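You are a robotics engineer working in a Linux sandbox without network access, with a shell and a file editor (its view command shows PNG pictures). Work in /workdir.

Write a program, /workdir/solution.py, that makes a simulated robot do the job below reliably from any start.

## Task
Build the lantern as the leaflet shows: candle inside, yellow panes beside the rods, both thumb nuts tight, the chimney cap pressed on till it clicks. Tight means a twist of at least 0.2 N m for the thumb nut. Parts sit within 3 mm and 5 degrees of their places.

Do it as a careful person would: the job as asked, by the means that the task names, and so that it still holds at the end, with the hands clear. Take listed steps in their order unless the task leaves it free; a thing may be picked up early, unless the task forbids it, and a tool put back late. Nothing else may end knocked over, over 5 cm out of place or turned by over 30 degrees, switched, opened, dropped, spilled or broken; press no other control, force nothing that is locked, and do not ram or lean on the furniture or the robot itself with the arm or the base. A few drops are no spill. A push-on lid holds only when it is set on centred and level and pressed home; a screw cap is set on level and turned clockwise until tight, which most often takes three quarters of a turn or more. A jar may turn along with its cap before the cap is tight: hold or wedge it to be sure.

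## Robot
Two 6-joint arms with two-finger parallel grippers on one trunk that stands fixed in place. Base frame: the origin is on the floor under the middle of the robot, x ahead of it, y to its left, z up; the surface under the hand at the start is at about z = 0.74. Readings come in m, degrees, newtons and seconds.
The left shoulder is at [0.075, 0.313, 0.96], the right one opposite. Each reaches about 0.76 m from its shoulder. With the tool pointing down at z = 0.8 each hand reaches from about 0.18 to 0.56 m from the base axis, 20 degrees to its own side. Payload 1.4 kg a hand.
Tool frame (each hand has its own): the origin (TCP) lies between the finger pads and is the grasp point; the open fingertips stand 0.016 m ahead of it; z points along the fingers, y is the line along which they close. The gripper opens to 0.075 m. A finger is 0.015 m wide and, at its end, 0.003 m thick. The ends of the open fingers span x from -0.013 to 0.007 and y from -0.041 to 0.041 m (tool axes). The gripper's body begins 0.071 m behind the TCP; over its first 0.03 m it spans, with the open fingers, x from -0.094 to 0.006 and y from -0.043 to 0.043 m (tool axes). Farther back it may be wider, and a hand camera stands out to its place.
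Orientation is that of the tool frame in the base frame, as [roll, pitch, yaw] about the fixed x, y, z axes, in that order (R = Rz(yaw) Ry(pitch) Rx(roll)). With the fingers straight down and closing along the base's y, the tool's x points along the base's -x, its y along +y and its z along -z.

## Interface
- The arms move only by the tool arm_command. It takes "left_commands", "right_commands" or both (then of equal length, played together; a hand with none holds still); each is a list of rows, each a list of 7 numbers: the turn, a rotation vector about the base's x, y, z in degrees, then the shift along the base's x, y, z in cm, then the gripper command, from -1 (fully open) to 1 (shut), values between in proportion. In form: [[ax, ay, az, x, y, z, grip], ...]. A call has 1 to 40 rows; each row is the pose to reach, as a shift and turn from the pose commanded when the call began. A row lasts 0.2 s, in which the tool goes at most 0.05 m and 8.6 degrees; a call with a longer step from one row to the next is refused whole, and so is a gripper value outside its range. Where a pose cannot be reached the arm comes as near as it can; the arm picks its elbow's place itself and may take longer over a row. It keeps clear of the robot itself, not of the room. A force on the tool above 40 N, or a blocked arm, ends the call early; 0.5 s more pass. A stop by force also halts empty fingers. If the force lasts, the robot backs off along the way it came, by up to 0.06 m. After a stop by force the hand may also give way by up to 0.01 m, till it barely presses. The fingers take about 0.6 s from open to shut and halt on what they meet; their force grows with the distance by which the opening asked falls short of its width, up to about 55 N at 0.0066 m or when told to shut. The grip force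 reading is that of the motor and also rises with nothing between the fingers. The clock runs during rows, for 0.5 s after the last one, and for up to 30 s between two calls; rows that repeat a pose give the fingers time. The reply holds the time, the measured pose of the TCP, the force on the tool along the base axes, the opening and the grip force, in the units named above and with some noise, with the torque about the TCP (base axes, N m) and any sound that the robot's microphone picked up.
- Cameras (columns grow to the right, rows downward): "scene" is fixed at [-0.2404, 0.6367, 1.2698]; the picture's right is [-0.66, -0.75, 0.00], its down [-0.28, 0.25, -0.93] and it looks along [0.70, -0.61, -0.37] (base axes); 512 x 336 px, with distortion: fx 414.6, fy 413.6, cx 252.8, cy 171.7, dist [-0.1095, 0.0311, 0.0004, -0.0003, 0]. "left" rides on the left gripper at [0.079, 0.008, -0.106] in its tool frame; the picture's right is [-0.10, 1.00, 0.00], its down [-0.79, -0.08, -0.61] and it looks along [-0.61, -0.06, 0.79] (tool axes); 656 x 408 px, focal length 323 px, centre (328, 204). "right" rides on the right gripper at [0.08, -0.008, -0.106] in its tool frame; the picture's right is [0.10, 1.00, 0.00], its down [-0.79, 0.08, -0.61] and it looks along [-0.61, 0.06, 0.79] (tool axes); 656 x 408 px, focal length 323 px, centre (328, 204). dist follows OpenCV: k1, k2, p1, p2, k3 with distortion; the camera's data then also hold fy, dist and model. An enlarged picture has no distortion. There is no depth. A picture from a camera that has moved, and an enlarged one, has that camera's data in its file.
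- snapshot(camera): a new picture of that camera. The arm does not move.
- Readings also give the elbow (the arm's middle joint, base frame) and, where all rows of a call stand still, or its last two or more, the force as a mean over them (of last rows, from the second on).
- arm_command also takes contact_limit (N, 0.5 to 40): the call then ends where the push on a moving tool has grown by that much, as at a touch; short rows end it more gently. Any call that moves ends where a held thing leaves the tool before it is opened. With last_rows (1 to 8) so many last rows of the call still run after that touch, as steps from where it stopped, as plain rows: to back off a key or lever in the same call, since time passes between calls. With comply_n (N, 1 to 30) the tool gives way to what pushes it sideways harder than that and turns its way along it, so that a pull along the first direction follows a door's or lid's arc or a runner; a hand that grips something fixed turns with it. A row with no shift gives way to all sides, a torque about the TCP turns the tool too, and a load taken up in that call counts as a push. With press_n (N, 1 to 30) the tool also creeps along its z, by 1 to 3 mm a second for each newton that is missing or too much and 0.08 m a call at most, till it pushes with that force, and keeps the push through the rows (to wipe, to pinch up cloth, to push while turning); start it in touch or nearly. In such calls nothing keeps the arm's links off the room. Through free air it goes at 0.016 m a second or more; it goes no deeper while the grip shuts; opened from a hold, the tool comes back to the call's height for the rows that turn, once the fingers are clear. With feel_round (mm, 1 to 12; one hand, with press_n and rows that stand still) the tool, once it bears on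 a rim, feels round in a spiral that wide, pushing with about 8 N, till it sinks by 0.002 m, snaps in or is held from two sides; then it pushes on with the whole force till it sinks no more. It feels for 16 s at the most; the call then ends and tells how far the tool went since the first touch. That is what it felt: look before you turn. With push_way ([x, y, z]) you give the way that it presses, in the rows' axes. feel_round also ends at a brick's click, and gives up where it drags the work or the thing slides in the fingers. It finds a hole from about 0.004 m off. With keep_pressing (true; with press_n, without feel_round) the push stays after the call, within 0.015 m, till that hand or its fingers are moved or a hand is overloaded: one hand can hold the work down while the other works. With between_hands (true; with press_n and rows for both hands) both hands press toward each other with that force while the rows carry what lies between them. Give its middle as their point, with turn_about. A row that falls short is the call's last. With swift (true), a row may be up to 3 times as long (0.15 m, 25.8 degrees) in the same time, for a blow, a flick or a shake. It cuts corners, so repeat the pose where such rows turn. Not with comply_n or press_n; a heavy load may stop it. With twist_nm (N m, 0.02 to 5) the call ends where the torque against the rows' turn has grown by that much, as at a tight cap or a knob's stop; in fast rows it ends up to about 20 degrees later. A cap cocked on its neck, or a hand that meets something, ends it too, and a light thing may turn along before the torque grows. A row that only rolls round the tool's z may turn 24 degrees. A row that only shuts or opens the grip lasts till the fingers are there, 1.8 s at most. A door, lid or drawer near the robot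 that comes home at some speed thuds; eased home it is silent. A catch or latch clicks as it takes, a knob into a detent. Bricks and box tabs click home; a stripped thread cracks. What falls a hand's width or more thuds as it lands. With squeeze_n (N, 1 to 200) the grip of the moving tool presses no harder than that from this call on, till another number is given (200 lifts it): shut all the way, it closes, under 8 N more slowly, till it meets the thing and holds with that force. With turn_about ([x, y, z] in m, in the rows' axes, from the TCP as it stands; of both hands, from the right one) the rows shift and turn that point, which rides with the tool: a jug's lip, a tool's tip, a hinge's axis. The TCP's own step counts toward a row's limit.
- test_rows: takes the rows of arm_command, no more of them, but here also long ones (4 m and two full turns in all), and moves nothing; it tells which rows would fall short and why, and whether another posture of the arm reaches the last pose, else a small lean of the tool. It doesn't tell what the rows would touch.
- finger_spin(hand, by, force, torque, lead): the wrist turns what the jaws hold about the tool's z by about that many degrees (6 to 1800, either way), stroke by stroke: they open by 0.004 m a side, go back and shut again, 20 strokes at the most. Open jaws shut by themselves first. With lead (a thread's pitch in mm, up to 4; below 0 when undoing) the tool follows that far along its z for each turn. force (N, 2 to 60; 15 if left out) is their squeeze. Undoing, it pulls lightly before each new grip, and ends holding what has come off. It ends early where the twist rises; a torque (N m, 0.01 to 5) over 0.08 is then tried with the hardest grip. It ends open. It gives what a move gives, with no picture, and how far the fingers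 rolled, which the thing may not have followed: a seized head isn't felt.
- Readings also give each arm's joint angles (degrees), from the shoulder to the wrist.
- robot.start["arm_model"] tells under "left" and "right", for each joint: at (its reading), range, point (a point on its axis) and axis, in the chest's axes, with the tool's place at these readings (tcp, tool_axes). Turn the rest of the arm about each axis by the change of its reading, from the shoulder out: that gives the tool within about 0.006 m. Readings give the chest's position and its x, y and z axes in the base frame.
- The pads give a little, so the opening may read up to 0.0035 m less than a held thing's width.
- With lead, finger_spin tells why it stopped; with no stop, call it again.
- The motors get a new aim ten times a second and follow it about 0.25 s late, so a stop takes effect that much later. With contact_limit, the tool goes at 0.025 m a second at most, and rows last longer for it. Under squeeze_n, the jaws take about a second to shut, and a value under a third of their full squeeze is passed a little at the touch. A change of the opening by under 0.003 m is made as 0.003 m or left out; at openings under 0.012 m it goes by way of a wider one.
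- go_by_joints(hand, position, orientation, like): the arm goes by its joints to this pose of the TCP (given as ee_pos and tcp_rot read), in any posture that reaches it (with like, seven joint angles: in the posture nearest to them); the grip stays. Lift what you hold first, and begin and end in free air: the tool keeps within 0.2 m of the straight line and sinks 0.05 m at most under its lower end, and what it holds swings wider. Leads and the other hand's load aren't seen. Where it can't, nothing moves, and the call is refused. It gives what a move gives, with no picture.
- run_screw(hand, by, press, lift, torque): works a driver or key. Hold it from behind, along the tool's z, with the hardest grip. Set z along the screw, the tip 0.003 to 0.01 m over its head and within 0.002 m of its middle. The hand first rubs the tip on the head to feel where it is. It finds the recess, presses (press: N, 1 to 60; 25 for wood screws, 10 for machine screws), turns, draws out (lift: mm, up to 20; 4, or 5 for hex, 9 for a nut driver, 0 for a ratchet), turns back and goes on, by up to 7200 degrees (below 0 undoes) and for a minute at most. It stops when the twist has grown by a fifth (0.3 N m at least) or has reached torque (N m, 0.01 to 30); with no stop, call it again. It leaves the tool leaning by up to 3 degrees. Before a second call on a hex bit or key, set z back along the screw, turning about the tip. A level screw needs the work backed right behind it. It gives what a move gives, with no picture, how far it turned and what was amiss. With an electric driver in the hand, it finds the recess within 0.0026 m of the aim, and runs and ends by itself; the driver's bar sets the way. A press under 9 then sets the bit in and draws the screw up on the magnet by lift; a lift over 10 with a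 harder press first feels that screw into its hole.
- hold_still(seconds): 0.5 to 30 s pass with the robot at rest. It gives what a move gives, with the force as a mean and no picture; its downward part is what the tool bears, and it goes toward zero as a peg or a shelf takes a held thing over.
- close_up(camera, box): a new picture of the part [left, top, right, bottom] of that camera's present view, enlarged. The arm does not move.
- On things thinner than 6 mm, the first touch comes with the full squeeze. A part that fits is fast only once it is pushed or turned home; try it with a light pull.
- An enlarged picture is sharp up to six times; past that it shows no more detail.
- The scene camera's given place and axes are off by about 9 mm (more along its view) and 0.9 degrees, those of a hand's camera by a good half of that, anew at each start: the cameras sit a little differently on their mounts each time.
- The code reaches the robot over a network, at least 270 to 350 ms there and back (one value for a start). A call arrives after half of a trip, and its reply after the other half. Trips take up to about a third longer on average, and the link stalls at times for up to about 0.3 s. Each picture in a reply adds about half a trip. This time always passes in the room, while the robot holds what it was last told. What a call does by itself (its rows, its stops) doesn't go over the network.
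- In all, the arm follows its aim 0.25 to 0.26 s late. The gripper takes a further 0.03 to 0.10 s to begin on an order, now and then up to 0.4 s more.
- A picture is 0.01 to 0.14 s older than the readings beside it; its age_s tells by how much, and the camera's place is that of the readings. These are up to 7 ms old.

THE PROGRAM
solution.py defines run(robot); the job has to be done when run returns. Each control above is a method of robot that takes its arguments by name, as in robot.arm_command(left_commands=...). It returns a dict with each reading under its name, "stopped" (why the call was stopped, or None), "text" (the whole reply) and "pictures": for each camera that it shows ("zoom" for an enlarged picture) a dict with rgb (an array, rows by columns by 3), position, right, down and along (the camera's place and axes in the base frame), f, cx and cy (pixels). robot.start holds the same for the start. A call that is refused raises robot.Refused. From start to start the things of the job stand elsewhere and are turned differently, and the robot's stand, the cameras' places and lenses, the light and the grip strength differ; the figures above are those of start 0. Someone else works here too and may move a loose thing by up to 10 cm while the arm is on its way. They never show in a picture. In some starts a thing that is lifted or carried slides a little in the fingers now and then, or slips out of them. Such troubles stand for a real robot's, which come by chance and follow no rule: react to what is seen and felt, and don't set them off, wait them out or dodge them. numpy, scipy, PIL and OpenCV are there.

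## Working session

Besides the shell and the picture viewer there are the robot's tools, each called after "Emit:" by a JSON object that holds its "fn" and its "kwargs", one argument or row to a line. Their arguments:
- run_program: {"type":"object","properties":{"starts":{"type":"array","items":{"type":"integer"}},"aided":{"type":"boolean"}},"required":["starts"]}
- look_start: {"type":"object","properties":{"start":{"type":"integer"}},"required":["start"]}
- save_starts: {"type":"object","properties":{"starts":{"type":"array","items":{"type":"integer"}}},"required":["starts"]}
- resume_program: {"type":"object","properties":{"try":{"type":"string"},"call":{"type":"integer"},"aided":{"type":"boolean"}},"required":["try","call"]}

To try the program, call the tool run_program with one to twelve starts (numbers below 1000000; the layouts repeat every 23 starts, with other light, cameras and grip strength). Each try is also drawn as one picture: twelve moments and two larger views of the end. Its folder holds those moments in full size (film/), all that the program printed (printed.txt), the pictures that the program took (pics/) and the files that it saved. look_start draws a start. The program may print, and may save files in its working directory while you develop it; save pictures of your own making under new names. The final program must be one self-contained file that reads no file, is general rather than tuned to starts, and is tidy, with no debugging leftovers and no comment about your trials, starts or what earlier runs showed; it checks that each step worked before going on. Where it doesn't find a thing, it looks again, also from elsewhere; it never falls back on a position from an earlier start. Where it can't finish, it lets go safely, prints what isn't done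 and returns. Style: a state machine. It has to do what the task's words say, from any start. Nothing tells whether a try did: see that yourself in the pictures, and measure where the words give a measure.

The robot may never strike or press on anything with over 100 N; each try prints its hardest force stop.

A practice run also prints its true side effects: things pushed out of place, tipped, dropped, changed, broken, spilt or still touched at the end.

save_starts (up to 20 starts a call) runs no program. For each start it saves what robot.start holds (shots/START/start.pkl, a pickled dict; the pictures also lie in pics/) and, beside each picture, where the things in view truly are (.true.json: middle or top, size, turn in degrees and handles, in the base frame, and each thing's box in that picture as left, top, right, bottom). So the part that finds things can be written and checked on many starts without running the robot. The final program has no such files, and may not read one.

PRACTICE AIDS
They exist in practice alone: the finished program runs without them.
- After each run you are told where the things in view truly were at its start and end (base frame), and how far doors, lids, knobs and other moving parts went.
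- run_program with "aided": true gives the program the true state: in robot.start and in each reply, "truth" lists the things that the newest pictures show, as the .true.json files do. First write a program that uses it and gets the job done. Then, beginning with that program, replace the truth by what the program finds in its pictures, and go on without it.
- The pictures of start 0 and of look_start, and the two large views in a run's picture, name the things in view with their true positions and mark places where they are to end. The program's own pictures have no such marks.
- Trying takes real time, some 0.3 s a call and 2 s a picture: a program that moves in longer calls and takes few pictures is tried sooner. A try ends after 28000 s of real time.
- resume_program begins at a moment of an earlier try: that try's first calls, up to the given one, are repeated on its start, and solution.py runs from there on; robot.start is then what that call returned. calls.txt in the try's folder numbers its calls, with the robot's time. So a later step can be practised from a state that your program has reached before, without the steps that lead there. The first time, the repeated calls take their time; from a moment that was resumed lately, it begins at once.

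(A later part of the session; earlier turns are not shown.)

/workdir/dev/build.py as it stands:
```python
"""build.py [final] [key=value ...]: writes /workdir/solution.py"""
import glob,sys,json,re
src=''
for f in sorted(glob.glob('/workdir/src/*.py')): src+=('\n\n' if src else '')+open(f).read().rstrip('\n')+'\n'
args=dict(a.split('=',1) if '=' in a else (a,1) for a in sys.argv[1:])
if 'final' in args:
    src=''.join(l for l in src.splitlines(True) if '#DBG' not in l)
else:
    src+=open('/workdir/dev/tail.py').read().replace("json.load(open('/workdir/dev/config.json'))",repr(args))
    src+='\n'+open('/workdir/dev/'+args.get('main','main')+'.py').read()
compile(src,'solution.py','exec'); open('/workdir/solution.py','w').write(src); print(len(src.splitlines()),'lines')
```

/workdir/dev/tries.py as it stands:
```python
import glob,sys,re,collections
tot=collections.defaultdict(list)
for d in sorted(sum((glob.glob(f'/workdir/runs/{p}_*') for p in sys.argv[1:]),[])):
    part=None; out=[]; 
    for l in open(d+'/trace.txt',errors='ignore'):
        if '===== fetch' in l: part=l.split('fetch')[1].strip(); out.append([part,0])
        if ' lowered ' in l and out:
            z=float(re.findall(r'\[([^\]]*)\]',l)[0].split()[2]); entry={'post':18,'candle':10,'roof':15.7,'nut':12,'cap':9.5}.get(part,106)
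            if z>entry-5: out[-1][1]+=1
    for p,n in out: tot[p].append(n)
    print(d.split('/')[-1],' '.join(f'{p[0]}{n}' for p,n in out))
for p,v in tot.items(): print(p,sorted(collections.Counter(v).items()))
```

```bash
cd /workdir; for f in runs/0[234]*/trace.txt; do grep -a -n "left the tool\|slipped out" $f | while IFS=: read n rest; do p=$(head -$n $f | grep -a "===== \(fetch\|regrip\|TRIAL\)" | tail -1 | sed 's/.*===== //'); echo "$(dirname $f | sed 's/runs.//') [$p] ${rest:0:90}"; done; done; python3 dev/tries.py 047
```

```text
026_start0 [fetch nut] 196 t557 twist stop stopped in row 11 (right hand): the held thing left the tool; the comm
026_start0 [fetch nut] 196 t557 TROUBLE tighten stopped in row 11 (right hand): the held thing left the tool; the
026_start0 [fetch nut] 221 t628 twist stop stopped in row 16 (left hand): the held thing left the tool; the comma
026_start0 [fetch nut] 221 t628 TROUBLE tighten stopped in row 16 (left hand): the held thing left the tool; the 
026_start0 [fetch nut] 245 t699 twist stop stopped in row 17 (left hand): the held thing left the tool; the comma
026_start0 [fetch nut] 245 t699 TROUBLE tighten stopped in row 17 (left hand): the held thing left the tool; the 
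026_start0 [fetch nut] 270 t763 twist stop stopped in row 3 (left hand): the held thing left the tool; the comman
026_start0 [fetch nut] 270 t763 TROUBLE tighten stopped in row 3 (left hand): the held thing left the tool; the c
027_start0 [fetch roof] 78 t184 TROUBLE insert stopped in row 5 (right hand): the held thing left the tool; the co
027_start0 [fetch nut] 192 t462 twist stop stopped in row 11 (right hand): the held thing left the tool; the comm
027_start0 [fetch nut] 202 t498 TROUBLE tighten stopped in row 19 (right hand): the held thing left the tool; the
027_start2 [fetch nut] 186 t459 twist stop stopped in row 12 (right hand): the held thing left the tool; the comm
027_start2 [fetch nut] 289 t738 twist stop stopped in row 11 (right hand): the held thing left the tool; the comm
029_start24 [fetch cap] 150 t354 TROUBLE press stopped in row 3 (right hand): the held thing left the tool; the co
029_start7 [regrip candle] 81 t248 TROUBLE regrip stopped in row 5 (right hand): the held thing left the tool; the co
034_start159 [fetch nut] 365 t883 TROUBLE fetch stopped in row 5 (right hand): the held thing left the tool; the co
036_start138 [fetch nut] <run_path>.Trouble: stopped in row 5 (right hand): the held thing left the tool; the comma
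037_start182 [fetch roof] 311 t769 TROUBLE insert stopped in row 5 (right hand): the held thing left the tool; the c
039_start195 [fetch post] 128 t313 TROUBLE fetch stopped in row 6 (left hand): the held thing left the tool; the com
039_start198 [fetch post] 194 t482 TROUBLE insert stopped in row 5 (left hand): the held thing left the tool; the co
043_start198 [regrip post] 256 t581 TROUBLE regrip stopped in row 5 (right hand): the held thing left the tool; the c
043_start198 [regrip post] 308 t726 TROUBLE regrip stopped in row 9 (right hand): the held thing left the tool; the c
043_start198 [fetch post] 350 t837 TROUBLE fetch stopped in row 6 (right hand): the held thing left the tool; the co
046_start229 [fetch nut] 465 t1058 TROUBLE fetch stopped in row 6 (right hand): the held thing left the tool; the c
047_start242 [regrip nut] 475 t1062 TROUBLE regrip stopped in row 6 (right hand): the held thing left the tool; the 
047_start251 [fetch post] 198 t418 TROUBLE insert stopped in row 5 (left hand): the held thing left the tool; the co
047_start251 [fetch red pane] 250 t525 TROUBLE fetch stopped in row 6 (left hand): the held thing left the tool; the com
049_start2 [TRIAL cap:side] 96 t213 TROUBLE stopped in row 5 (right hand): the held thing left the tool; the commanded
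049_start2 [TRIAL nut:flip] 240 t618 TROUBLE in set-up stopped in row 8 (right hand): the held thing left the tool; th
047_start237 c0 p1 p0 p0 p0 r0 r0 y0 y0 r0 n1 n0 c0
047_start242 c0 p0 p0 p0 p0 r0 r0 y0 y0 r0 n0 n0 n0
047_start243 c1 p0 p0 p0 p0 r0 r0 y0 y0 r0 n0 n0 c1
047_start251 c0 p1 p0 p0 p0 p2 r0 r0 r0 y0 y0 r1 n0 n0 c2
candle [(0, 3), (1, 1)]
post [(0, 14), (1, 2), (2, 1)]
red pane [(0, 9)]
yellow pane [(0, 8)]
roof [(0, 3), (1, 1)]
nut [(0, 8), (1, 1)]
cap [(0, 1), (1, 1), (2, 1)]
```

```bash
cd /workdir/dev; timeout 500 python3 chain.py; cd ..; python3 dev/build.py
```

```text
031_start115 | 0 | cap lean 22: [r 32(31)->10(62) lean 0]
031_start116 | 1 | cap lean 25: [r 15(69)->10(62) lean 0]
/workdir/runs/031_start120 no choose
031_start122 | 7 | cap lean 33: [r 33(23)->0(72) lean 0] | candle lean 90: [r 15(65)->15(67) lean 90] [r 38(16)->52(24) lean 0]
032_start127 | 12 | nut lean 90: [r 38(33)->24(42) lean 28] | candle lean 90: [r 0(78)->0(78) lean 90] [r 38(16)->52(24) lean 0]
032_start128 | 13 | nut lean 20: [r 20(71)->0(73) lean 0]
/workdir/runs/032_start130 no choose
032_start131 | 16 | cap lean 23: [r 33(27)->10(62) lean 0]
032_start134 | 19 | cap lean 27: [r 27(39)->0(72) lean 0]
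032_start136 | 21 | nut lean 52: [r 42(23)->10(63) lean 0] | cap lean 19: [r 9(74)->10(62) lean 0] | candle lean 63: [r 30(50)->45(40) lean 0]
2643 lines
```

Emit:
{"fn": "run_program", "kwargs": {
  "starts": [265,274,260,254,266,272]
}}

```text
start 265: the program ran to its end; ended at 2017 s after 895 calls; force stops 7, the hardest at 44 N; side effects: lamp cowl is still touched; picture: runs/050_start265/film.png
truly, at the start (base frame, m): lantern base middle [0.491, 0.025, 0.813], turned -77.0 degrees; grooved post middle [0.582, 0.187, 0.812], turned -93.0 degrees; grooved post middle [0.536, 0.189, 0.812], turned -93.0 degrees; grooved post middle [0.49, 0.191, 0.812], turned -93.0 degrees; grooved post middle [0.444, 0.193, 0.812], turned -93.0 degrees; red glass pane middle [0.585, 0.292, 0.802], turned -93.0 degrees; red glass pane middle [0.539, 0.295, 0.802], turned -93.0 degrees; yellow glass pane middle [0.497, 0.297, 0.802], turned -93.0 degrees; yellow glass pane middle [0.451, 0.299, 0.802], turned -93.0 degrees; pillar candle middle [0.478, -0.107, 0.759], turned 180.0 degrees; lantern roof middle [0.607, -0.308, 0.781], turned 80.0 degrees; thumb nut middle [0.437, -0.242, 0.752], turned -88.0 degrees; thumb nut middle [0.485, -0.287, 0.757], turned 90.0 degrees; chimney cap middle [0.45, -0.394, 0.752], turned 44.0 degrees; teal t-shirt middle [0.503, 0.539, 0.772], its own corners (two of the hem, then the upper outer ends) [[0.424, 0.535, 0.741], [0.496, 0.543, 0.741], [0.552, 0.441, 0.741], [0.448, 0.616, 0.741]], the middle of its top edge [0.587, 0.516, 0.745], 20% lying open; square parts board middle [0.56, -0.26, 0.745], turned -90.0 degrees
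truly, at the end (base frame, m): lantern base middle [0.303, -0.022, 0.813], turned -76.0 degrees; grooved post middle [0.241, 0.014, 0.808], turned -166.0 degrees; grooved post middle [0.338, 0.039, 0.808], turned -166.0 degrees; grooved post middle [0.266, -0.083, 0.808], turned -166.0 degrees; grooved post middle [0.363, -0.058, 0.808], turned -166.0 degrees; red glass pane middle [0.253, -0.034, 0.816], turned 104.0 degrees; red glass pane middle [0.35, -0.01, 0.816], turned 104.0 degrees; yellow glass pane middle [0.289, 0.026, 0.817], turned -166.0 degrees; yellow glass pane middle [0.314, -0.071, 0.817], turned -166.0 degrees; pillar candle middle [0.302, -0.022, 0.794], turned -103.0 degrees; lantern roof middle [0.303, -0.021, 0.901], turned 104.0 degrees; thumb nut middle [0.322, -0.099, 0.882], turned 53.0 degrees; thumb nut middle [0.283, 0.056, 0.882], turned 37.0 degrees; chimney cap middle [0.34, 0.3, 1.033], turned 148.0 degrees; pane stand middle [0.517, 0.254, 0.757], turned -93.0 degrees; teal t-shirt middle [0.503, 0.539, 0.772], its own corners (two of the hem, then the upper outer ends) [[0.424, 0.535, 0.741], [0.496, 0.543, 0.741], [0.552, 0.441, 0.741], [0.448, 0.616, 0.741]], the middle of its top edge [0.587, 0.516, 0.745], 20% lying open

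start 274: the program ran to its end; ended at 1019 s after 466 calls; force stops 0; side effects: none; picture: runs/050_start274/film.png
truly, at the start (base frame, m): lantern base middle [0.507, -0.042, 0.813], turned -92.0 degrees; grooved post middle [0.593, 0.136, 0.812], turned -95.0 degrees; grooved post middle [0.547, 0.141, 0.812], turned -95.0 degrees; grooved post middle [0.501, 0.145, 0.812], turned -95.0 degrees; grooved post middle [0.456, 0.149, 0.812], turned -95.0 degrees; red glass pane middle [0.601, 0.242, 0.802], turned -95.0 degrees; yellow glass pane middle [0.513, 0.25, 0.802], turned -95.0 degrees; yellow glass pane middle [0.467, 0.254, 0.802], turned -95.0 degrees; pillar candle middle [0.454, -0.162, 0.769], turned -14.0 degrees; lantern roof middle [0.64, -0.3, 0.781], turned 5.0 degrees; thumb nut middle [0.442, -0.278, 0.752], turned 0.0 degrees; thumb nut middle [0.485, -0.337, 0.757], turned 90.0 degrees; chimney cap middle [0.484, -0.436, 0.757], turned 40.0 degrees; striped cloth middle [0.477, -0.615, 0.761], its own corners [[0.583, -0.601, 0.753], [0.55, -0.693, 0.741], [0.472, -0.666, 0.788], [0.414, -0.519, 0.741]], 25% lying open; teal t-shirt middle [0.503, 0.489, 0.772], its own corners (two of the hem, then the upper outer ends) [[0.424, 0.485, 0.741], [0.496, 0.493, 0.741], [0.552, 0.391, 0.741], [0.448, 0.566, 0.741]], the middle of its top edge [0.587, 0.466, 0.745], 20% lying open; square parts board middle [0.56, -0.31, 0.745], turned -90.0 degrees
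truly, at the end (base frame, m): lantern base middle [0.278, -0.018, 0.813], turned -94.0 degrees; grooved post middle [0.231, 0.035, 0.808], turned 177.0 degrees; grooved post middle [0.331, 0.029, 0.808], turned -94.0 degrees; grooved post middle [0.225, -0.065, 0.808], turned 176.0 degrees; grooved post middle [0.325, -0.071, 0.808], turned 176.0 degrees; red glass pane middle [0.476, 0.247, 0.802], turned -98.0 degrees; red glass pane middle [0.453, 0.19, 0.82], turned -95.0 degrees; yellow glass pane middle [0.381, 0.26, 0.802], turned -98.0 degrees; yellow glass pane middle [0.335, 0.266, 0.802], turned -98.0 degrees; pillar candle middle [0.277, -0.018, 0.794], turned 15.0 degrees; lantern roof middle [0.64, -0.3, 0.781], turned 5.0 degrees; thumb nut middle [0.442, -0.278, 0.752], turned 0.0 degrees; thumb nut middle [0.485, -0.337, 0.757], turned 90.0 degrees; chimney cap middle [0.484, -0.436, 0.757], turned 40.0 degrees; pane stand middle [0.4, 0.217, 0.757], turned -98.0 degrees; teal t-shirt middle [0.503, 0.489, 0.772], its own corners (two of the hem, then the upper outer ends) [[0.424, 0.485, 0.741], [0.496, 0.493, 0.741], [0.552, 0.391, 0.741], [0.448, 0.566, 0.741]], the middle of its top edge [0.587, 0.466, 0.745], 20% lying open

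start 260: the program ran to its end; ended at 1469 s after 631 calls; force stops 0; side effects: none; picture: runs/050_start260/film.png
truly, at the start (base frame, m): lantern base middle [0.485, 0.052, 0.813], turned -76.0 degrees; grooved post middle [0.617, 0.247, 0.812], turned -86.0 degrees; grooved post middle [0.571, 0.244, 0.812], turned -86.0 degrees; grooved post middle [0.525, 0.241, 0.812], turned -86.0 degrees; grooved post middle [0.479, 0.238, 0.812], turned -86.0 degrees; red glass pane middle [0.608, 0.353, 0.802], turned -86.0 degrees; red glass pane middle [0.562, 0.35, 0.802], turned -86.0 degrees; yellow glass pane middle [0.519, 0.347, 0.802], turned -86.0 degrees; yellow glass pane middle [0.474, 0.344, 0.802], turned -86.0 degrees; pillar candle middle [0.584, -0.063, 0.759], turned 3.0 degrees; lantern roof middle [0.638, -0.214, 0.781], turned 4.0 degrees; thumb nut middle [0.411, -0.189, 0.747], turned 102.0 degrees; thumb nut middle [0.48, -0.237, 0.757], turned 89.0 degrees; chimney cap middle [0.457, -0.327, 0.759], turned -173.0 degrees; striped cloth middle [0.477, -0.515, 0.761], its own corners [[0.583, -0.501, 0.753], [0.55, -0.593, 0.741], [0.472, -0.566, 0.788], [0.414, -0.419, 0.741]], 25% lying open; teal t-shirt middle [0.503, 0.589, 0.772], its own corners (two of the hem, then the upper outer ends) [[0.424, 0.585, 0.741], [0.496, 0.593, 0.741], [0.552, 0.491, 0.741], [0.448, 0.666, 0.741]], the middle of its top edge [0.587, 0.567, 0.745], 20% lying open
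truly, at the end (base frame, m): lantern base middle [0.28, -0.015, 0.813], turned -80.0 degrees; grooved post middle [0.223, 0.026, 0.808], turned -171.0 degrees; grooved post middle [0.321, 0.043, 0.808], turned -170.0 degrees; grooved post middle [0.239, -0.073, 0.808], turned -170.0 degrees; grooved post middle [0.338, -0.056, 0.808], turned -171.0 degrees; red glass pane middle [0.23, -0.023, 0.816], turned 99.0 degrees; red glass pane middle [0.329, -0.007, 0.816], turned 99.0 degrees; yellow glass pane middle [0.272, 0.034, 0.816], turned -170.0 degrees; yellow glass pane middle [0.288, -0.064, 0.816], turned -171.0 degrees; pillar candle middle [0.279, -0.015, 0.794], turned 54.0 degrees; lantern roof middle [0.279, -0.014, 0.901], turned 100.0 degrees; thumb nut middle [0.267, 0.064, 0.882], turned -130.0 degrees; thumb nut middle [0.293, -0.094, 0.882], turned 72.0 degrees; chimney cap middle [0.279, -0.014, 0.936], turned -40.0 degrees; pane stand middle [0.545, 0.307, 0.757], turned -86.0 degrees; striped cloth middle [0.476, -0.515, 0.761], its own corners [[0.583, -0.501, 0.753], [0.55, -0.593, 0.741], [0.469, -0.57, 0.788], [0.414, -0.418, 0.741]], 25% lying open

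start 254: the program ran to its end; ended at 1417 s after 614 calls; force stops 0; side effects: none; picture: runs/050_start254/film.png
truly, at the start (base frame, m): lantern base middle [0.475, 0.079, 0.813], turned -76.0 degrees; grooved post middle [0.577, 0.245, 0.812], turned -98.0 degrees; grooved post middle [0.532, 0.251, 0.812], turned -98.0 degrees; grooved post middle [0.486, 0.258, 0.812], turned -98.0 degrees; grooved post middle [0.441, 0.264, 0.812], turned -98.0 degrees; red glass pane middle [0.591, 0.35, 0.802], turned -98.0 degrees; red glass pane middle [0.545, 0.356, 0.802], turned -98.0 degrees; yellow glass pane middle [0.503, 0.363, 0.802], turned -98.0 degrees; yellow glass pane middle [0.457, 0.369, 0.802], turned -98.0 degrees; pillar candle middle [0.4, -0.108, 0.77], turned -123.0 degrees; lantern roof middle [0.632, -0.312, 0.781], turned -157.0 degrees; thumb nut middle [0.503, -0.176, 0.757], turned 30.0 degrees; thumb nut middle [0.491, -0.256, 0.757], turned 92.0 degrees; chimney cap middle [0.446, -0.32, 0.758], turned 8.0 degrees; striped cloth middle [0.477, -0.515, 0.761], its own corners [[0.583, -0.501, 0.753], [0.55, -0.593, 0.741], [0.472, -0.566, 0.788], [0.414, -0.419, 0.741]], 25% lying open; pane stand middle [0.518, 0.32, 0.757], turned -98.0 degrees
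truly, at the end (base frame, m): lantern base middle [0.275, -0.019, 0.813], turned -81.0 degrees; grooved post middle [0.218, 0.023, 0.808], turned -171.0 degrees; grooved post middle [0.317, 0.038, 0.808], turned -171.0 degrees; grooved post middle [0.233, -0.076, 0.808], turned -171.0 degrees; grooved post middle [0.332, -0.061, 0.808], turned -171.0 degrees; red glass pane middle [0.225, -0.027, 0.816], turned 99.0 degrees; red glass pane middle [0.324, -0.012, 0.816], turned 98.0 degrees; yellow glass pane middle [0.267, 0.03, 0.816], turned -171.0 degrees; yellow glass pane middle [0.283, -0.068, 0.816], turned -171.0 degrees; pillar candle middle [0.274, -0.019, 0.794], turned -115.0 degrees; lantern roof middle [0.274, -0.018, 0.901], turned -81.0 degrees; thumb nut middle [0.287, -0.098, 0.882], turned 16.0 degrees; thumb nut middle [0.263, 0.06, 0.882], turned 172.0 degrees; chimney cap middle [0.274, -0.018, 0.936], turned 61.0 degrees; pane stand middle [0.522, 0.317, 0.757], turned -98.0 degrees; striped cloth middle [0.477, -0.515, 0.761], its own corners [[0.583, -0.501, 0.753], [0.55, -0.593, 0.741], [0.472, -0.566, 0.788], [0.414, -0.419, 0.741]], 25% lying open

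start 266: the program ran to its end; ended at 1401 s after 605 calls; force stops 0; side effects: none; picture: runs/050_start266/film.png
truly, at the start (base frame, m): lantern base middle [0.468, -0.032, 0.813], turned -92.0 degrees; grooved post middle [0.607, 0.132, 0.812], turned -98.0 degrees; grooved post middle [0.561, 0.138, 0.812], turned -98.0 degrees; grooved post middle [0.516, 0.145, 0.812], turned -98.0 degrees; grooved post middle [0.47, 0.151, 0.812], turned -98.0 degrees; red glass pane middle [0.62, 0.237, 0.802], turned -98.0 degrees; red glass pane middle [0.574, 0.244, 0.802], turned -98.0 degrees; yellow glass pane middle [0.532, 0.249, 0.802], turned -98.0 degrees; yellow glass pane middle [0.486, 0.256, 0.802], turned -98.0 degrees; pillar candle middle [0.504, -0.177, 0.77], turned 95.0 degrees; lantern roof middle [0.628, -0.333, 0.781], turned -73.0 degrees; thumb nut middle [0.441, -0.283, 0.749], turned -89.0 degrees; thumb nut middle [0.485, -0.337, 0.757], turned 90.0 degrees; chimney cap middle [0.467, -0.403, 0.762], turned 92.0 degrees; teal t-shirt middle [0.503, 0.489, 0.772], its own corners (two of the hem, then the upper outer ends) [[0.424, 0.485, 0.741], [0.496, 0.493, 0.741], [0.552, 0.391, 0.741], [0.448, 0.566, 0.741]], the middle of its top edge [0.587, 0.467, 0.745], 20% lying open; square parts board middle [0.56, -0.31, 0.745], turned -90.0 degrees
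truly, at the end (base frame, m): lantern base middle [0.28, -0.018, 0.813], turned -90.0 degrees; grooved post middle [0.23, 0.032, 0.808], turned 180.0 degrees; grooved post middle [0.33, 0.032, 0.808], turned 180.0 degrees; grooved post middle [0.23, -0.068, 0.808], turned 180.0 degrees; grooved post middle [0.33, -0.068, 0.808], turned 180.0 degrees; red glass pane middle [0.23, -0.018, 0.816], turned 90.0 degrees; red glass pane middle [0.33, -0.018, 0.816], turned 90.0 degrees; yellow glass pane middle [0.28, 0.032, 0.816], turned 180.0 degrees; yellow glass pane middle [0.28, -0.068, 0.816], turned 180.0 degrees; pillar candle middle [0.28, -0.018, 0.794], turned 90.0 degrees; lantern roof middle [0.281, -0.017, 0.901], turned -90.0 degrees; thumb nut middle [0.28, -0.098, 0.882], turned -70.0 degrees; thumb nut middle [0.281, 0.062, 0.882], turned 73.0 degrees; chimney cap middle [0.281, -0.017, 0.936], turned 164.0 degrees; teal t-shirt middle [0.503, 0.489, 0.772], its own corners (two of the hem, then the upper outer ends) [[0.424, 0.485, 0.741], [0.496, 0.493, 0.741], [0.552, 0.391, 0.741], [0.448, 0.566, 0.741]], the middle of its top edge [0.587, 0.467, 0.745], 20% lying open; square parts board middle [0.56, -0.31, 0.745], turned -90.0 degrees

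start 272: the program ran to its end; ended at 1394 s after 618 calls; force stops 0; side effects: none; picture: runs/050_start272/film.png
truly, at the start (base frame, m): lantern base middle [0.486, -0.028, 0.813], turned -85.0 degrees; grooved post middle [0.626, 0.181, 0.812], turned -80.0 degrees; grooved post middle [0.581, 0.173, 0.812], turned -80.0 degrees; grooved post middle [0.536, 0.165, 0.812], turned -80.0 degrees; grooved post middle [0.49, 0.157, 0.812], turned -80.0 degrees; red glass pane middle [0.606, 0.285, 0.802], turned -80.0 degrees; red glass pane middle [0.56, 0.277, 0.802], turned -80.0 degrees; yellow glass pane middle [0.518, 0.269, 0.802], turned -80.0 degrees; yellow glass pane middle [0.473, 0.261, 0.802], turned -80.0 degrees; pillar candle middle [0.372, -0.185, 0.77], turned -25.0 degrees; lantern roof middle [0.652, -0.412, 0.781], turned -118.0 degrees; thumb nut middle [0.371, -0.264, 0.747], turned 89.0 degrees; thumb nut middle [0.483, -0.359, 0.757], turned 90.0 degrees; chimney cap middle [0.452, -0.447, 0.758], turned 56.0 degrees; teal t-shirt middle [0.503, 0.489, 0.772], its own corners (two of the hem, then the upper outer ends) [[0.424, 0.485, 0.741], [0.496, 0.493, 0.741], [0.552, 0.391, 0.741], [0.448, 0.566, 0.741]], the middle of its top edge [0.587, 0.467, 0.745], 20% lying open; square parts board middle [0.558, -0.333, 0.745], turned -90.0 degrees
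truly, at the end (base frame, m): lantern base middle [0.29, -0.012, 0.813], turned -88.0 degrees; grooved post middle [0.238, 0.036, 0.808], turned -179.0 degrees; grooved post middle [0.338, 0.04, 0.808], turned -177.0 degrees; grooved post middle [0.242, -0.064, 0.808], turned -178.0 degrees; grooved post middle [0.342, -0.06, 0.808], turned -178.0 degrees; red glass pane middle [0.24, -0.014, 0.816], turned -88.0 degrees; red glass pane middle [0.34, -0.01, 0.816], turned -88.0 degrees; yellow glass pane middle [0.288, 0.037, 0.816], turned 3.0 degrees; yellow glass pane middle [0.292, -0.063, 0.816], turned 2.0 degrees; pillar candle middle [0.289, -0.013, 0.794], turned -8.0 degrees; lantern roof middle [0.29, -0.011, 0.901], turned -87.0 degrees; thumb nut middle [0.287, 0.068, 0.882], turned -103.0 degrees; thumb nut middle [0.293, -0.092, 0.882], turned 135.0 degrees; chimney cap middle [0.29, -0.011, 0.936], turned -141.0 degrees; teal t-shirt middle [0.503, 0.489, 0.772], its own corners (two of the hem, then the upper outer ends) [[0.424, 0.485, 0.741], [0.496, 0.493, 0.741], [0.552, 0.391, 0.741], [0.448, 0.566, 0.741]], the middle of its top edge [0.587, 0.467, 0.745], 20% lying open; pane stand middle [0.547, 0.234, 0.757], turned -79.0 degrees
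```

```bash
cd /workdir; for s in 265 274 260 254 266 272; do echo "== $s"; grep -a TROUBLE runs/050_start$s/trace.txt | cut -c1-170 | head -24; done
```

```text
== 265
661 t1489 TROUBLE press stopped in row 3 (right hand): the force on the tool passed its limit at 40 N (the readings are from after the stop); the commanded pose is now th
704 t1594 TROUBLE press stopped in row 3 (left hand): the force on the tool passed its limit at 40 N (the readings are from after the stop); the commanded pose is now the
747 t1692 TROUBLE press stopped in row 2 (left hand): the force on the tool passed its limit at 42 N (the readings are from after the stop); the commanded pose is now the
789 t1783 TROUBLE press stopped in row 3 (left hand): the force on the tool passed its limit at 40 N (the readings are from after the stop); the commanded pose is now the
830 t1872 TROUBLE press stopped in row 3 (left hand): the force on the tool passed its limit at 40 N (the readings are from after the stop); the commanded pose is now the
873 t1968 TROUBLE press stopped in row 2 (left hand): the force on the tool passed its limit at 40 N (the readings are from after the stop); the commanded pose is now the
== 274
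248 t525 TROUBLE insert stopped in row 5 (left hand): the held thing left the tool; the commanded pose is now the measured one
323 t692 TROUBLE find not to be seen: red pane
392 t850 TROUBLE find not to be seen: red pane
464 t1010 TROUBLE regrip no way to take the red pane
464 t1010 TROUBLE regrip no way to take the red pane
464 t1010 TROUBLE regrip no way to take the red pane
464 t1010 TROUBLE regrip no way to take the red pane
464 t1010 TROUBLE regrip no way to take the red pane
464 t1010 TROUBLE regrip no way to take the red pane
464 t1010 TROUBLE regrip no way to take the red pane
464 t1010 TROUBLE regrip no way to take the red pane
464 t1010 TROUBLE regrip no way to take the red pane
== 260
344 t791 TROUBLE fetch stopped in row 5 (right hand): the held thing left the tool; the commanded pose is now the measured one
== 254
== 266
== 272
```

View /workdir/runs/050_start274/film.png

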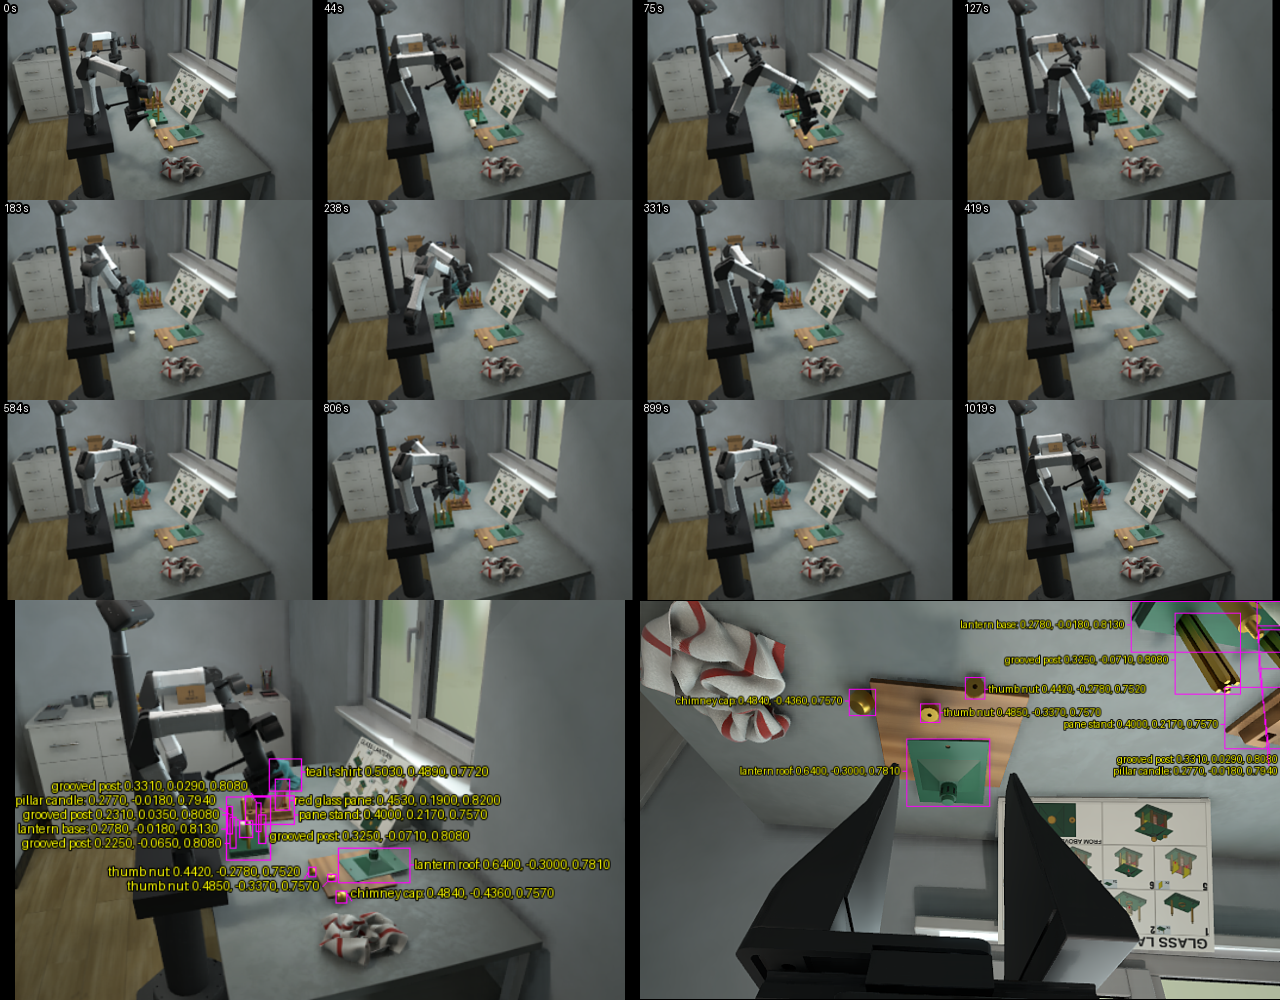

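```bash
cd /workdir; awk '$1>=600 && $1<=710' runs/050_start265/trace.txt | grep -av "candidates\|anchor" | cut -c1-200; tail -12 runs/050_start265/trace.txt | cut -c1-200; cat runs/050_start265/printed.txt | cut -c1-200 | tail -4
```

```text
603 t1358 step 7 0.07 0.0234 [[296.3 -96.8 895.2] yaw -80.0 lean 179.8] [0.13, -0.02, 0.15, 0.0, -0.15, 0.42] []
604 t1360 step 28 0 0.0234 [[297.  -96.8 895. ] yaw -100.9 lean 179.9] [0.04, 0.1, 0.0, 0.01, -0.09, 0.56] []
605 t1361 step 49 0.1 0.0231 [[297.4 -97.  895.1] yaw -121.8 lean 179.8] [0.06, 0.05, 0.03, -0.06, -0.21, 0.69] []
606 t1362 step 70 0.06 0.0231 [[297.6 -97.3 895. ] yaw -142.7 lean 179.6] [0.1, 0.09, -0.03, -0.06, -0.4, 0.73] []
607 t1364 step 91 0.1 0.0231 [[296.9 -96.7 894.9] yaw -163.6 lean 179.3] [0.35, 0.35, -0.35, 0.28, -0.62, 0.53] []
608 t1365 step 112 0.03 0.0231 [[297.7 -97.5 894.9] yaw 175.2 lean 179.6] [0.06, 0.16, -0.14, -0.01, -0.45, 0.66] []
609 t1367 step 133 0.09 0.0231 [[297.  -97.3 894.7] yaw 154.2 lean 179.5] [0.14, 0.32, -0.31, 0.24, -0.48, 0.54] []
610 t1368 step 154 0.2 0.0231 [[297.5 -98.2 894.9] yaw 133.3 lean 179.5] [-0.07, 0.29, -0.3, 0.2, -0.43, 0.88] []
615 t1378 step 7 0.37 0.0243 [[296.9 -97.4 895.9] yaw -77.6 lean 179.6] [0.23, -0.28, 0.36, 0.15, -0.28, 2.73] []
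620 t1387 step 3 0.36 0.0231 [[296.4 -97.  895.4] yaw -65.9 lean 179.5] [0.31, -0.16, 0.33, 0.17, -0.39, 2.27] []
623 t1391/1886/81 ===== find 
623 t1391/1886/81 ===== review 
630 t1408 observe roof share 0.97 n 755 [[285.9 -16.5 870. ] yaw 98.5 lean 0.3] [-0.1  -0.   -0.31  0.29  0.07  0.01]  
630 t1408/1906/85 ===== find 
634 t1415 seen_at nut share 0.96 n 254 [[297.7 -97.2 873.8] yaw -81.7 lean 0.2] [ 0.66  1.23 -0.19  0.19 -0.09 -0.01] 0.8908
634 t1415/1912/86 ===== choose 
634 t1415/1913/87 ===== fetch cap
636 t1422 refresh cap share 0.91 n 152 [[ 443.5 -395.8  740.4] yaw -0.0 lean 0.4] [-0.44 -0.46 -0.06  0.11 -0.06 -0.02]
637 t1426 at grasp [-0.12  0.28  0.54 -0.08  0.01 -0.06]
639 t1430 shut 0.033 [ 0.26  0.17  0.37 -0.07  0.11 -0.06]
640 t1432/1925/87 ===== insert 
644 t1444 observe cap share 0.96 n 73 [[286.3 -18.9 949.6] yaw 23.1 lean 0.5] [-0.7  -0.04 -0.28 -0.22 -0.1  -0.  ]  
645 t1449 poised [-0.4425  1.2494  1.5729]
646 t1452 poised [ 0.5535 -0.0638 -0.9957]
647 t1454 lowered [1.0846 0.7548 1.5724] [-0.02, 0.06, -0.55, 0.3, -0.11, -0.17]
649 t1454 observe cap share 0.96 n 75 [[285.8 -17.  925.8] yaw 23.1 lean 0.4] [-0.36  0.59  0.   -0.35 -0.1   0.  ]  
649 t1454/1970/93 ===== press 
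656 t1481 press 3 [ 0.4769 -0.3722 -2.0661]  [1.1, 2.6, 2.7] 26.1
657 t1483 press 6 [ 0.0762 -0.2741 -2.8434]  [-0.1, -0.3, 4.4] 26.1
658 t1484 press 9 [-0.1136 -0.073  -3.2806]  [-1.9, -1.7, 6.0] 26.1
659 t1486 press 12 [-0.736   0.2453 -4.0604]  [0.2, 0.7, 10.7] 26.4
660 t1487 press 15 [-0.5205 -0.0625 -4.5748]  [-0.7, -1.6, 12.5] 26.7
661 t1489 TROUBLE press stopped in row 3 (right hand): the force on the tool passed its limit at 40 N (the readings are from after the stop); the commanded pose is now the measured one
661 t1489/2019/93 ===== recover 
664 t1493/2023/93 ===== find 
664 t1493/2023/93 ===== review 
671 t1515 observe roof share 0.95 n 1061 [[285.5 -16.4 870.2] yaw 98.4 lean 0.2] [ 0.03  0.09 -0.07  0.21 -0.01 -0.02]  
671 t1515/2045/99 ===== find 
676 t1527 seen_at cap share 0.97 n 281 [[285.9 -16.4 924.3] yaw -81.7 lean 0.2] [-0.74  1.54  0.32  0.16 -0.03 -0.  ] 0.8511
676 t1527/2054/99 ===== choose 
676 t1527/2054/100 ===== fetch cap
679 t1538 refresh cap share 0.94 n 129 [[286.7 -16.  924.4] yaw -81.7 lean 0.2] [-0.31  0.89  0.05  0.03 -0.13  0.02]
680 t1542 at grasp [-0.59 -1.27 -0.1   0.17  0.    0.33]
682 t1545 shut 0.033 [ 1.15 -0.37  1.04  0.01  0.28  0.02]
683 t1546/2071/100 ===== insert 
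686 t1553 observe cap share 0.98 n 67 [[285.7 -15.9 924.7] yaw -81.6 lean 0.7] [ 0.26 -0.86  0.62 -0.16  0.46 -0.  ]  
686 t1553/2091/102 ===== press 
693 t1578 press 3 [ 2.2046  2.4705 -2.7997]  [-4.9, 2.3, -0.6] 26.1
694 t1579 press 6 [ 1.7262  1.8919 -3.4104]  [0.8, -0.1, 6.4] 26.1
695 t1581 press 9 [ 2.3229  2.3019 -4.1866]  [1.4, -0.6, 8.8] 26.1
696 t1583 press 12 [ 1.4436  2.8305 -4.9669]  [-0.2, 1.1, 10.3] 26.4
697 t1584 press 15 [ 2.1392  3.1366 -5.5463]  [-0.7, 0.2, 15.3] 26.7
698 t1586 press 18 [ 2.2387  3.5515 -6.4335]  [-0.6, -0.4, 18.2] 26.7
699 t1588 press 21 [ 1.5696  2.8773 -7.3387]  [-1.5, 1.9, 21.1] 27
700 t1589 press 24 [ 1.0824  4.3036 -9.1792]  [0.1, 0.2, 24.6] 27
701 t1590 press 27 [  1.0215   4.9726 -13.3172]  [-1.0, 0.5, 26.4] 27
702 t1592 press 30 [  0.5315   4.4103 -14.0662]  [0.9, 0.3, 30.6] 27
703 t1593 press 33 [  0.2399   4.3236 -14.5698]  [0.7, -0.8, 33.5] 27.3
704 t1594 TROUBLE press stopped in row 3 (left hand): the force on the tool passed its limit at 40 N (the readings are from after the stop); the commanded pose is now the measured one
704 t1594/2155/103 ===== recover 
707 t1599/2160/103 ===== find 
707 t1599/2160/103 ===== review 
881 t1983 anchor share 0.95 n 533 [[285.4 -17.3 740.3] yaw -81.6 lean 0.3] [ 0.18  0.17  0.28  0.13 -0.27  0.  ] 
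882 t1983 anchor share 1.00 n 45 [[285.  -16.8 740.1] yaw -81.5 lean 0.0] [-0.19 -0.06  0.06 -0.    0.01  0.01] 
882 t1983 observe roof share 0.95 n 1114 [[286.4 -16.4 870. ] yaw 98.5 lean 0.3] [-0.41 -0.16 -0.29  0.24 -0.22 -0.02]  
882 t1983/2669/137 ===== find 
886 t1991 seen_at cap share 0.97 n 254 [[286.5 -16.6 924. ] yaw -81.6 lean 0.7] [-0.19  1.45  0.01  0.59  0.42 -0.01] 0.7939
886 t1991/2675/137 ===== choose 
886 t1991/2675/137 ===== fetch cap
889 t2001 refresh cap share 0.97 n 159 [[286.4 -15.8 924.2] yaw -81.6 lean 0.3] [-0.77 -0.02  0.17 -0.33 -0.29  0.01]
890 t2006 at grasp [-0.46 -0.21 -1.46 -0.04 -0.03  0.15]
892 t2008 shut 0.033 [ 0.37 -0.64  0.62 -0.11  0.06 -0.14]
893 t2010/2690/137 ===== insert 
895 t2017 END
press: stopped in row 2 (left hand): the force on the tool passed its limit at 40 N (the readings are from after the stop); the commanded pose is now the measured one
give_up: stopped in row 13 (left hand): the force on the tool passed its limit at 44 N (the readings are from after the stop); the commanded pose is now the measured one
Not done: cap
                                                                                                                                                                                                        
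```

```bash
cd /workdir; for f in runs/0[345]*/trace.txt; do grep -a " press [0-9]" $f | awk -v r=$(dirname $f) '{l=$0} /snap|click/{print r, $0}' | cut -c6-150; done
```

```text
030_start12 763 t1877 press 18 [ 2.3911 -1.5238 -6.3777]  snap [-1.3, -1.9, 15.9] 27
033_start120 631 t1552 press 21 [ 0.5927 -1.5975 -7.2528]  snap [-0.9, -0.6, 18.7] 27.1
033_start122 642 t1597 press 21 [-1.1747  1.3013 -8.2071]  snap [-0.7, -0.3, 17.9] 27.5
033_start130 629 t1480 press 24 [-0.0533 -3.5461 -9.9117]  snap [-0.5, 0.1, 23.0] 27.4
034_start151 606 t1480 press 18 [ 0.9336 -1.437  -7.4341]  snap [0.1, 1.1, 17.3] 27.1
034_start155 630 t1554 press 30 [  0.3505  -2.7364 -13.9914]  snap [1.0, 0.6, 30.7] 27.9
037_start161 591 t1478 press 27 [ -1.1319  -3.1631 -13.1635]  snap [0.9, 0.4, 26.4] 27.8
037_start164 667 t1625 press 27 [  1.8396  -2.7645 -10.1953]  snap [1.2, 0.8, 25.9] 27.5
037_start169 619 t1514 press 27 [-3.0054 -1.237  -8.5085]  snap [-0.1, 0.2, 25.2] 27.4
037_start182 676 t1684 press 18 [ 2.5631 -0.8051 -5.5575]  snap [1.7, 1.6, 17.8] 26.6
038_start185 600 t1556 press 18 [-1.1379  2.2349 -6.5728]  snap [0.3, -0.1, 17.6] 26.8
038_start186 602 t1524 press 24 [ -3.9905   0.375  -11.4929]  snap [-1.9, -1.8, 22.8] 27.7
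038_start188 630 t1629 press 24 [ 1.5452 -2.5046 -7.8364]  snap [1.4, 0.0, 23.8] 27.6
038_start190 614 t1561 press 15 [ 0.4225 -1.1696 -6.1727]  snap [-1.5, -0.6, 13.7] 26.8
039_start193 597 t1516 press 21 [ 1.9262 -3.8489 -8.5114]  snap [-0.3, 1.3, 20.5] 27.8
039_start194 602 t1545 press 21 [-1.5264  1.7089 -7.1988]  snap [1.1, 0.0, 19.7] 27.2
039_start195 728 t1735 press 24 [ 1.1736 -1.1049 -6.6412]  snap [-1.5, -0.2, 22.4] 27.7
039_start200 620 t1638 press 15 [ 0.4352 -1.0155 -6.0294]  snap [-0.3, 0.6, 14.7] 26.6
046_start214 845 t1963 press 30 [ -3.4599  -0.128  -14.6076]  snap [-0.7, 0.8, 29.4] 28.2
046_start221 686 t1552 press 24 [ 0.1065 -2.5878 -8.0318]  snap [-1.1, -1.0, 21.2] 27.4
046_start225 617 t1420 press 24 [  0.7046   3.8178 -10.1832]  snap
046_start226 594 t1374 press 9 [ 0.6812 -1.8079 -1.942 ]  snap [-2.1, -2.6, 6.9] 16.3
046_start227 603 t1378 press 6 [ 0.1119 -0.0842 -4.3317]  snap [0.0, 0.2, 4.0] 26
046_start229 633 t1432 press 27 [ -3.492    0.0379 -10.1869]  snap [0.6, -1.3, 24.4] 27.6
047_start237 620 t1426 press 24 [-2.3539 -0.3188 -8.788 ]  snap [0.0, -1.2, 22.4] 27.7
047_start243 588 t1342 press 27 [ -3.277    0.2943 -14.5272]  snap [0.3, 1.1, 25.6] 27.9
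047_start251 733 t1583 press 21 [-2.6652 -0.1865 -6.3133]  snap [0.9, 0.4, 20.3] 27.4
050_start254 598 t1375 press 27 [  0.2977  -1.9804 -11.6596]  snap [0.2, 0.3, 24.8] 27.8
050_start260 615 t1423 press 15 [-1.9824  1.0417 -6.6419]  snap [1.1, 0.9, 15.0] 26.8
050_start266 589 t1360 press 21 [ 0.3138 -1.8717 -8.5574]  snap [-2.4, -0.6, 18.7] 27.2
050_start272 602 t1350 press 9 [ 1.8647 -3.0528 -1.5922]  snap [2.0, 3.1, 5.0] 20
```

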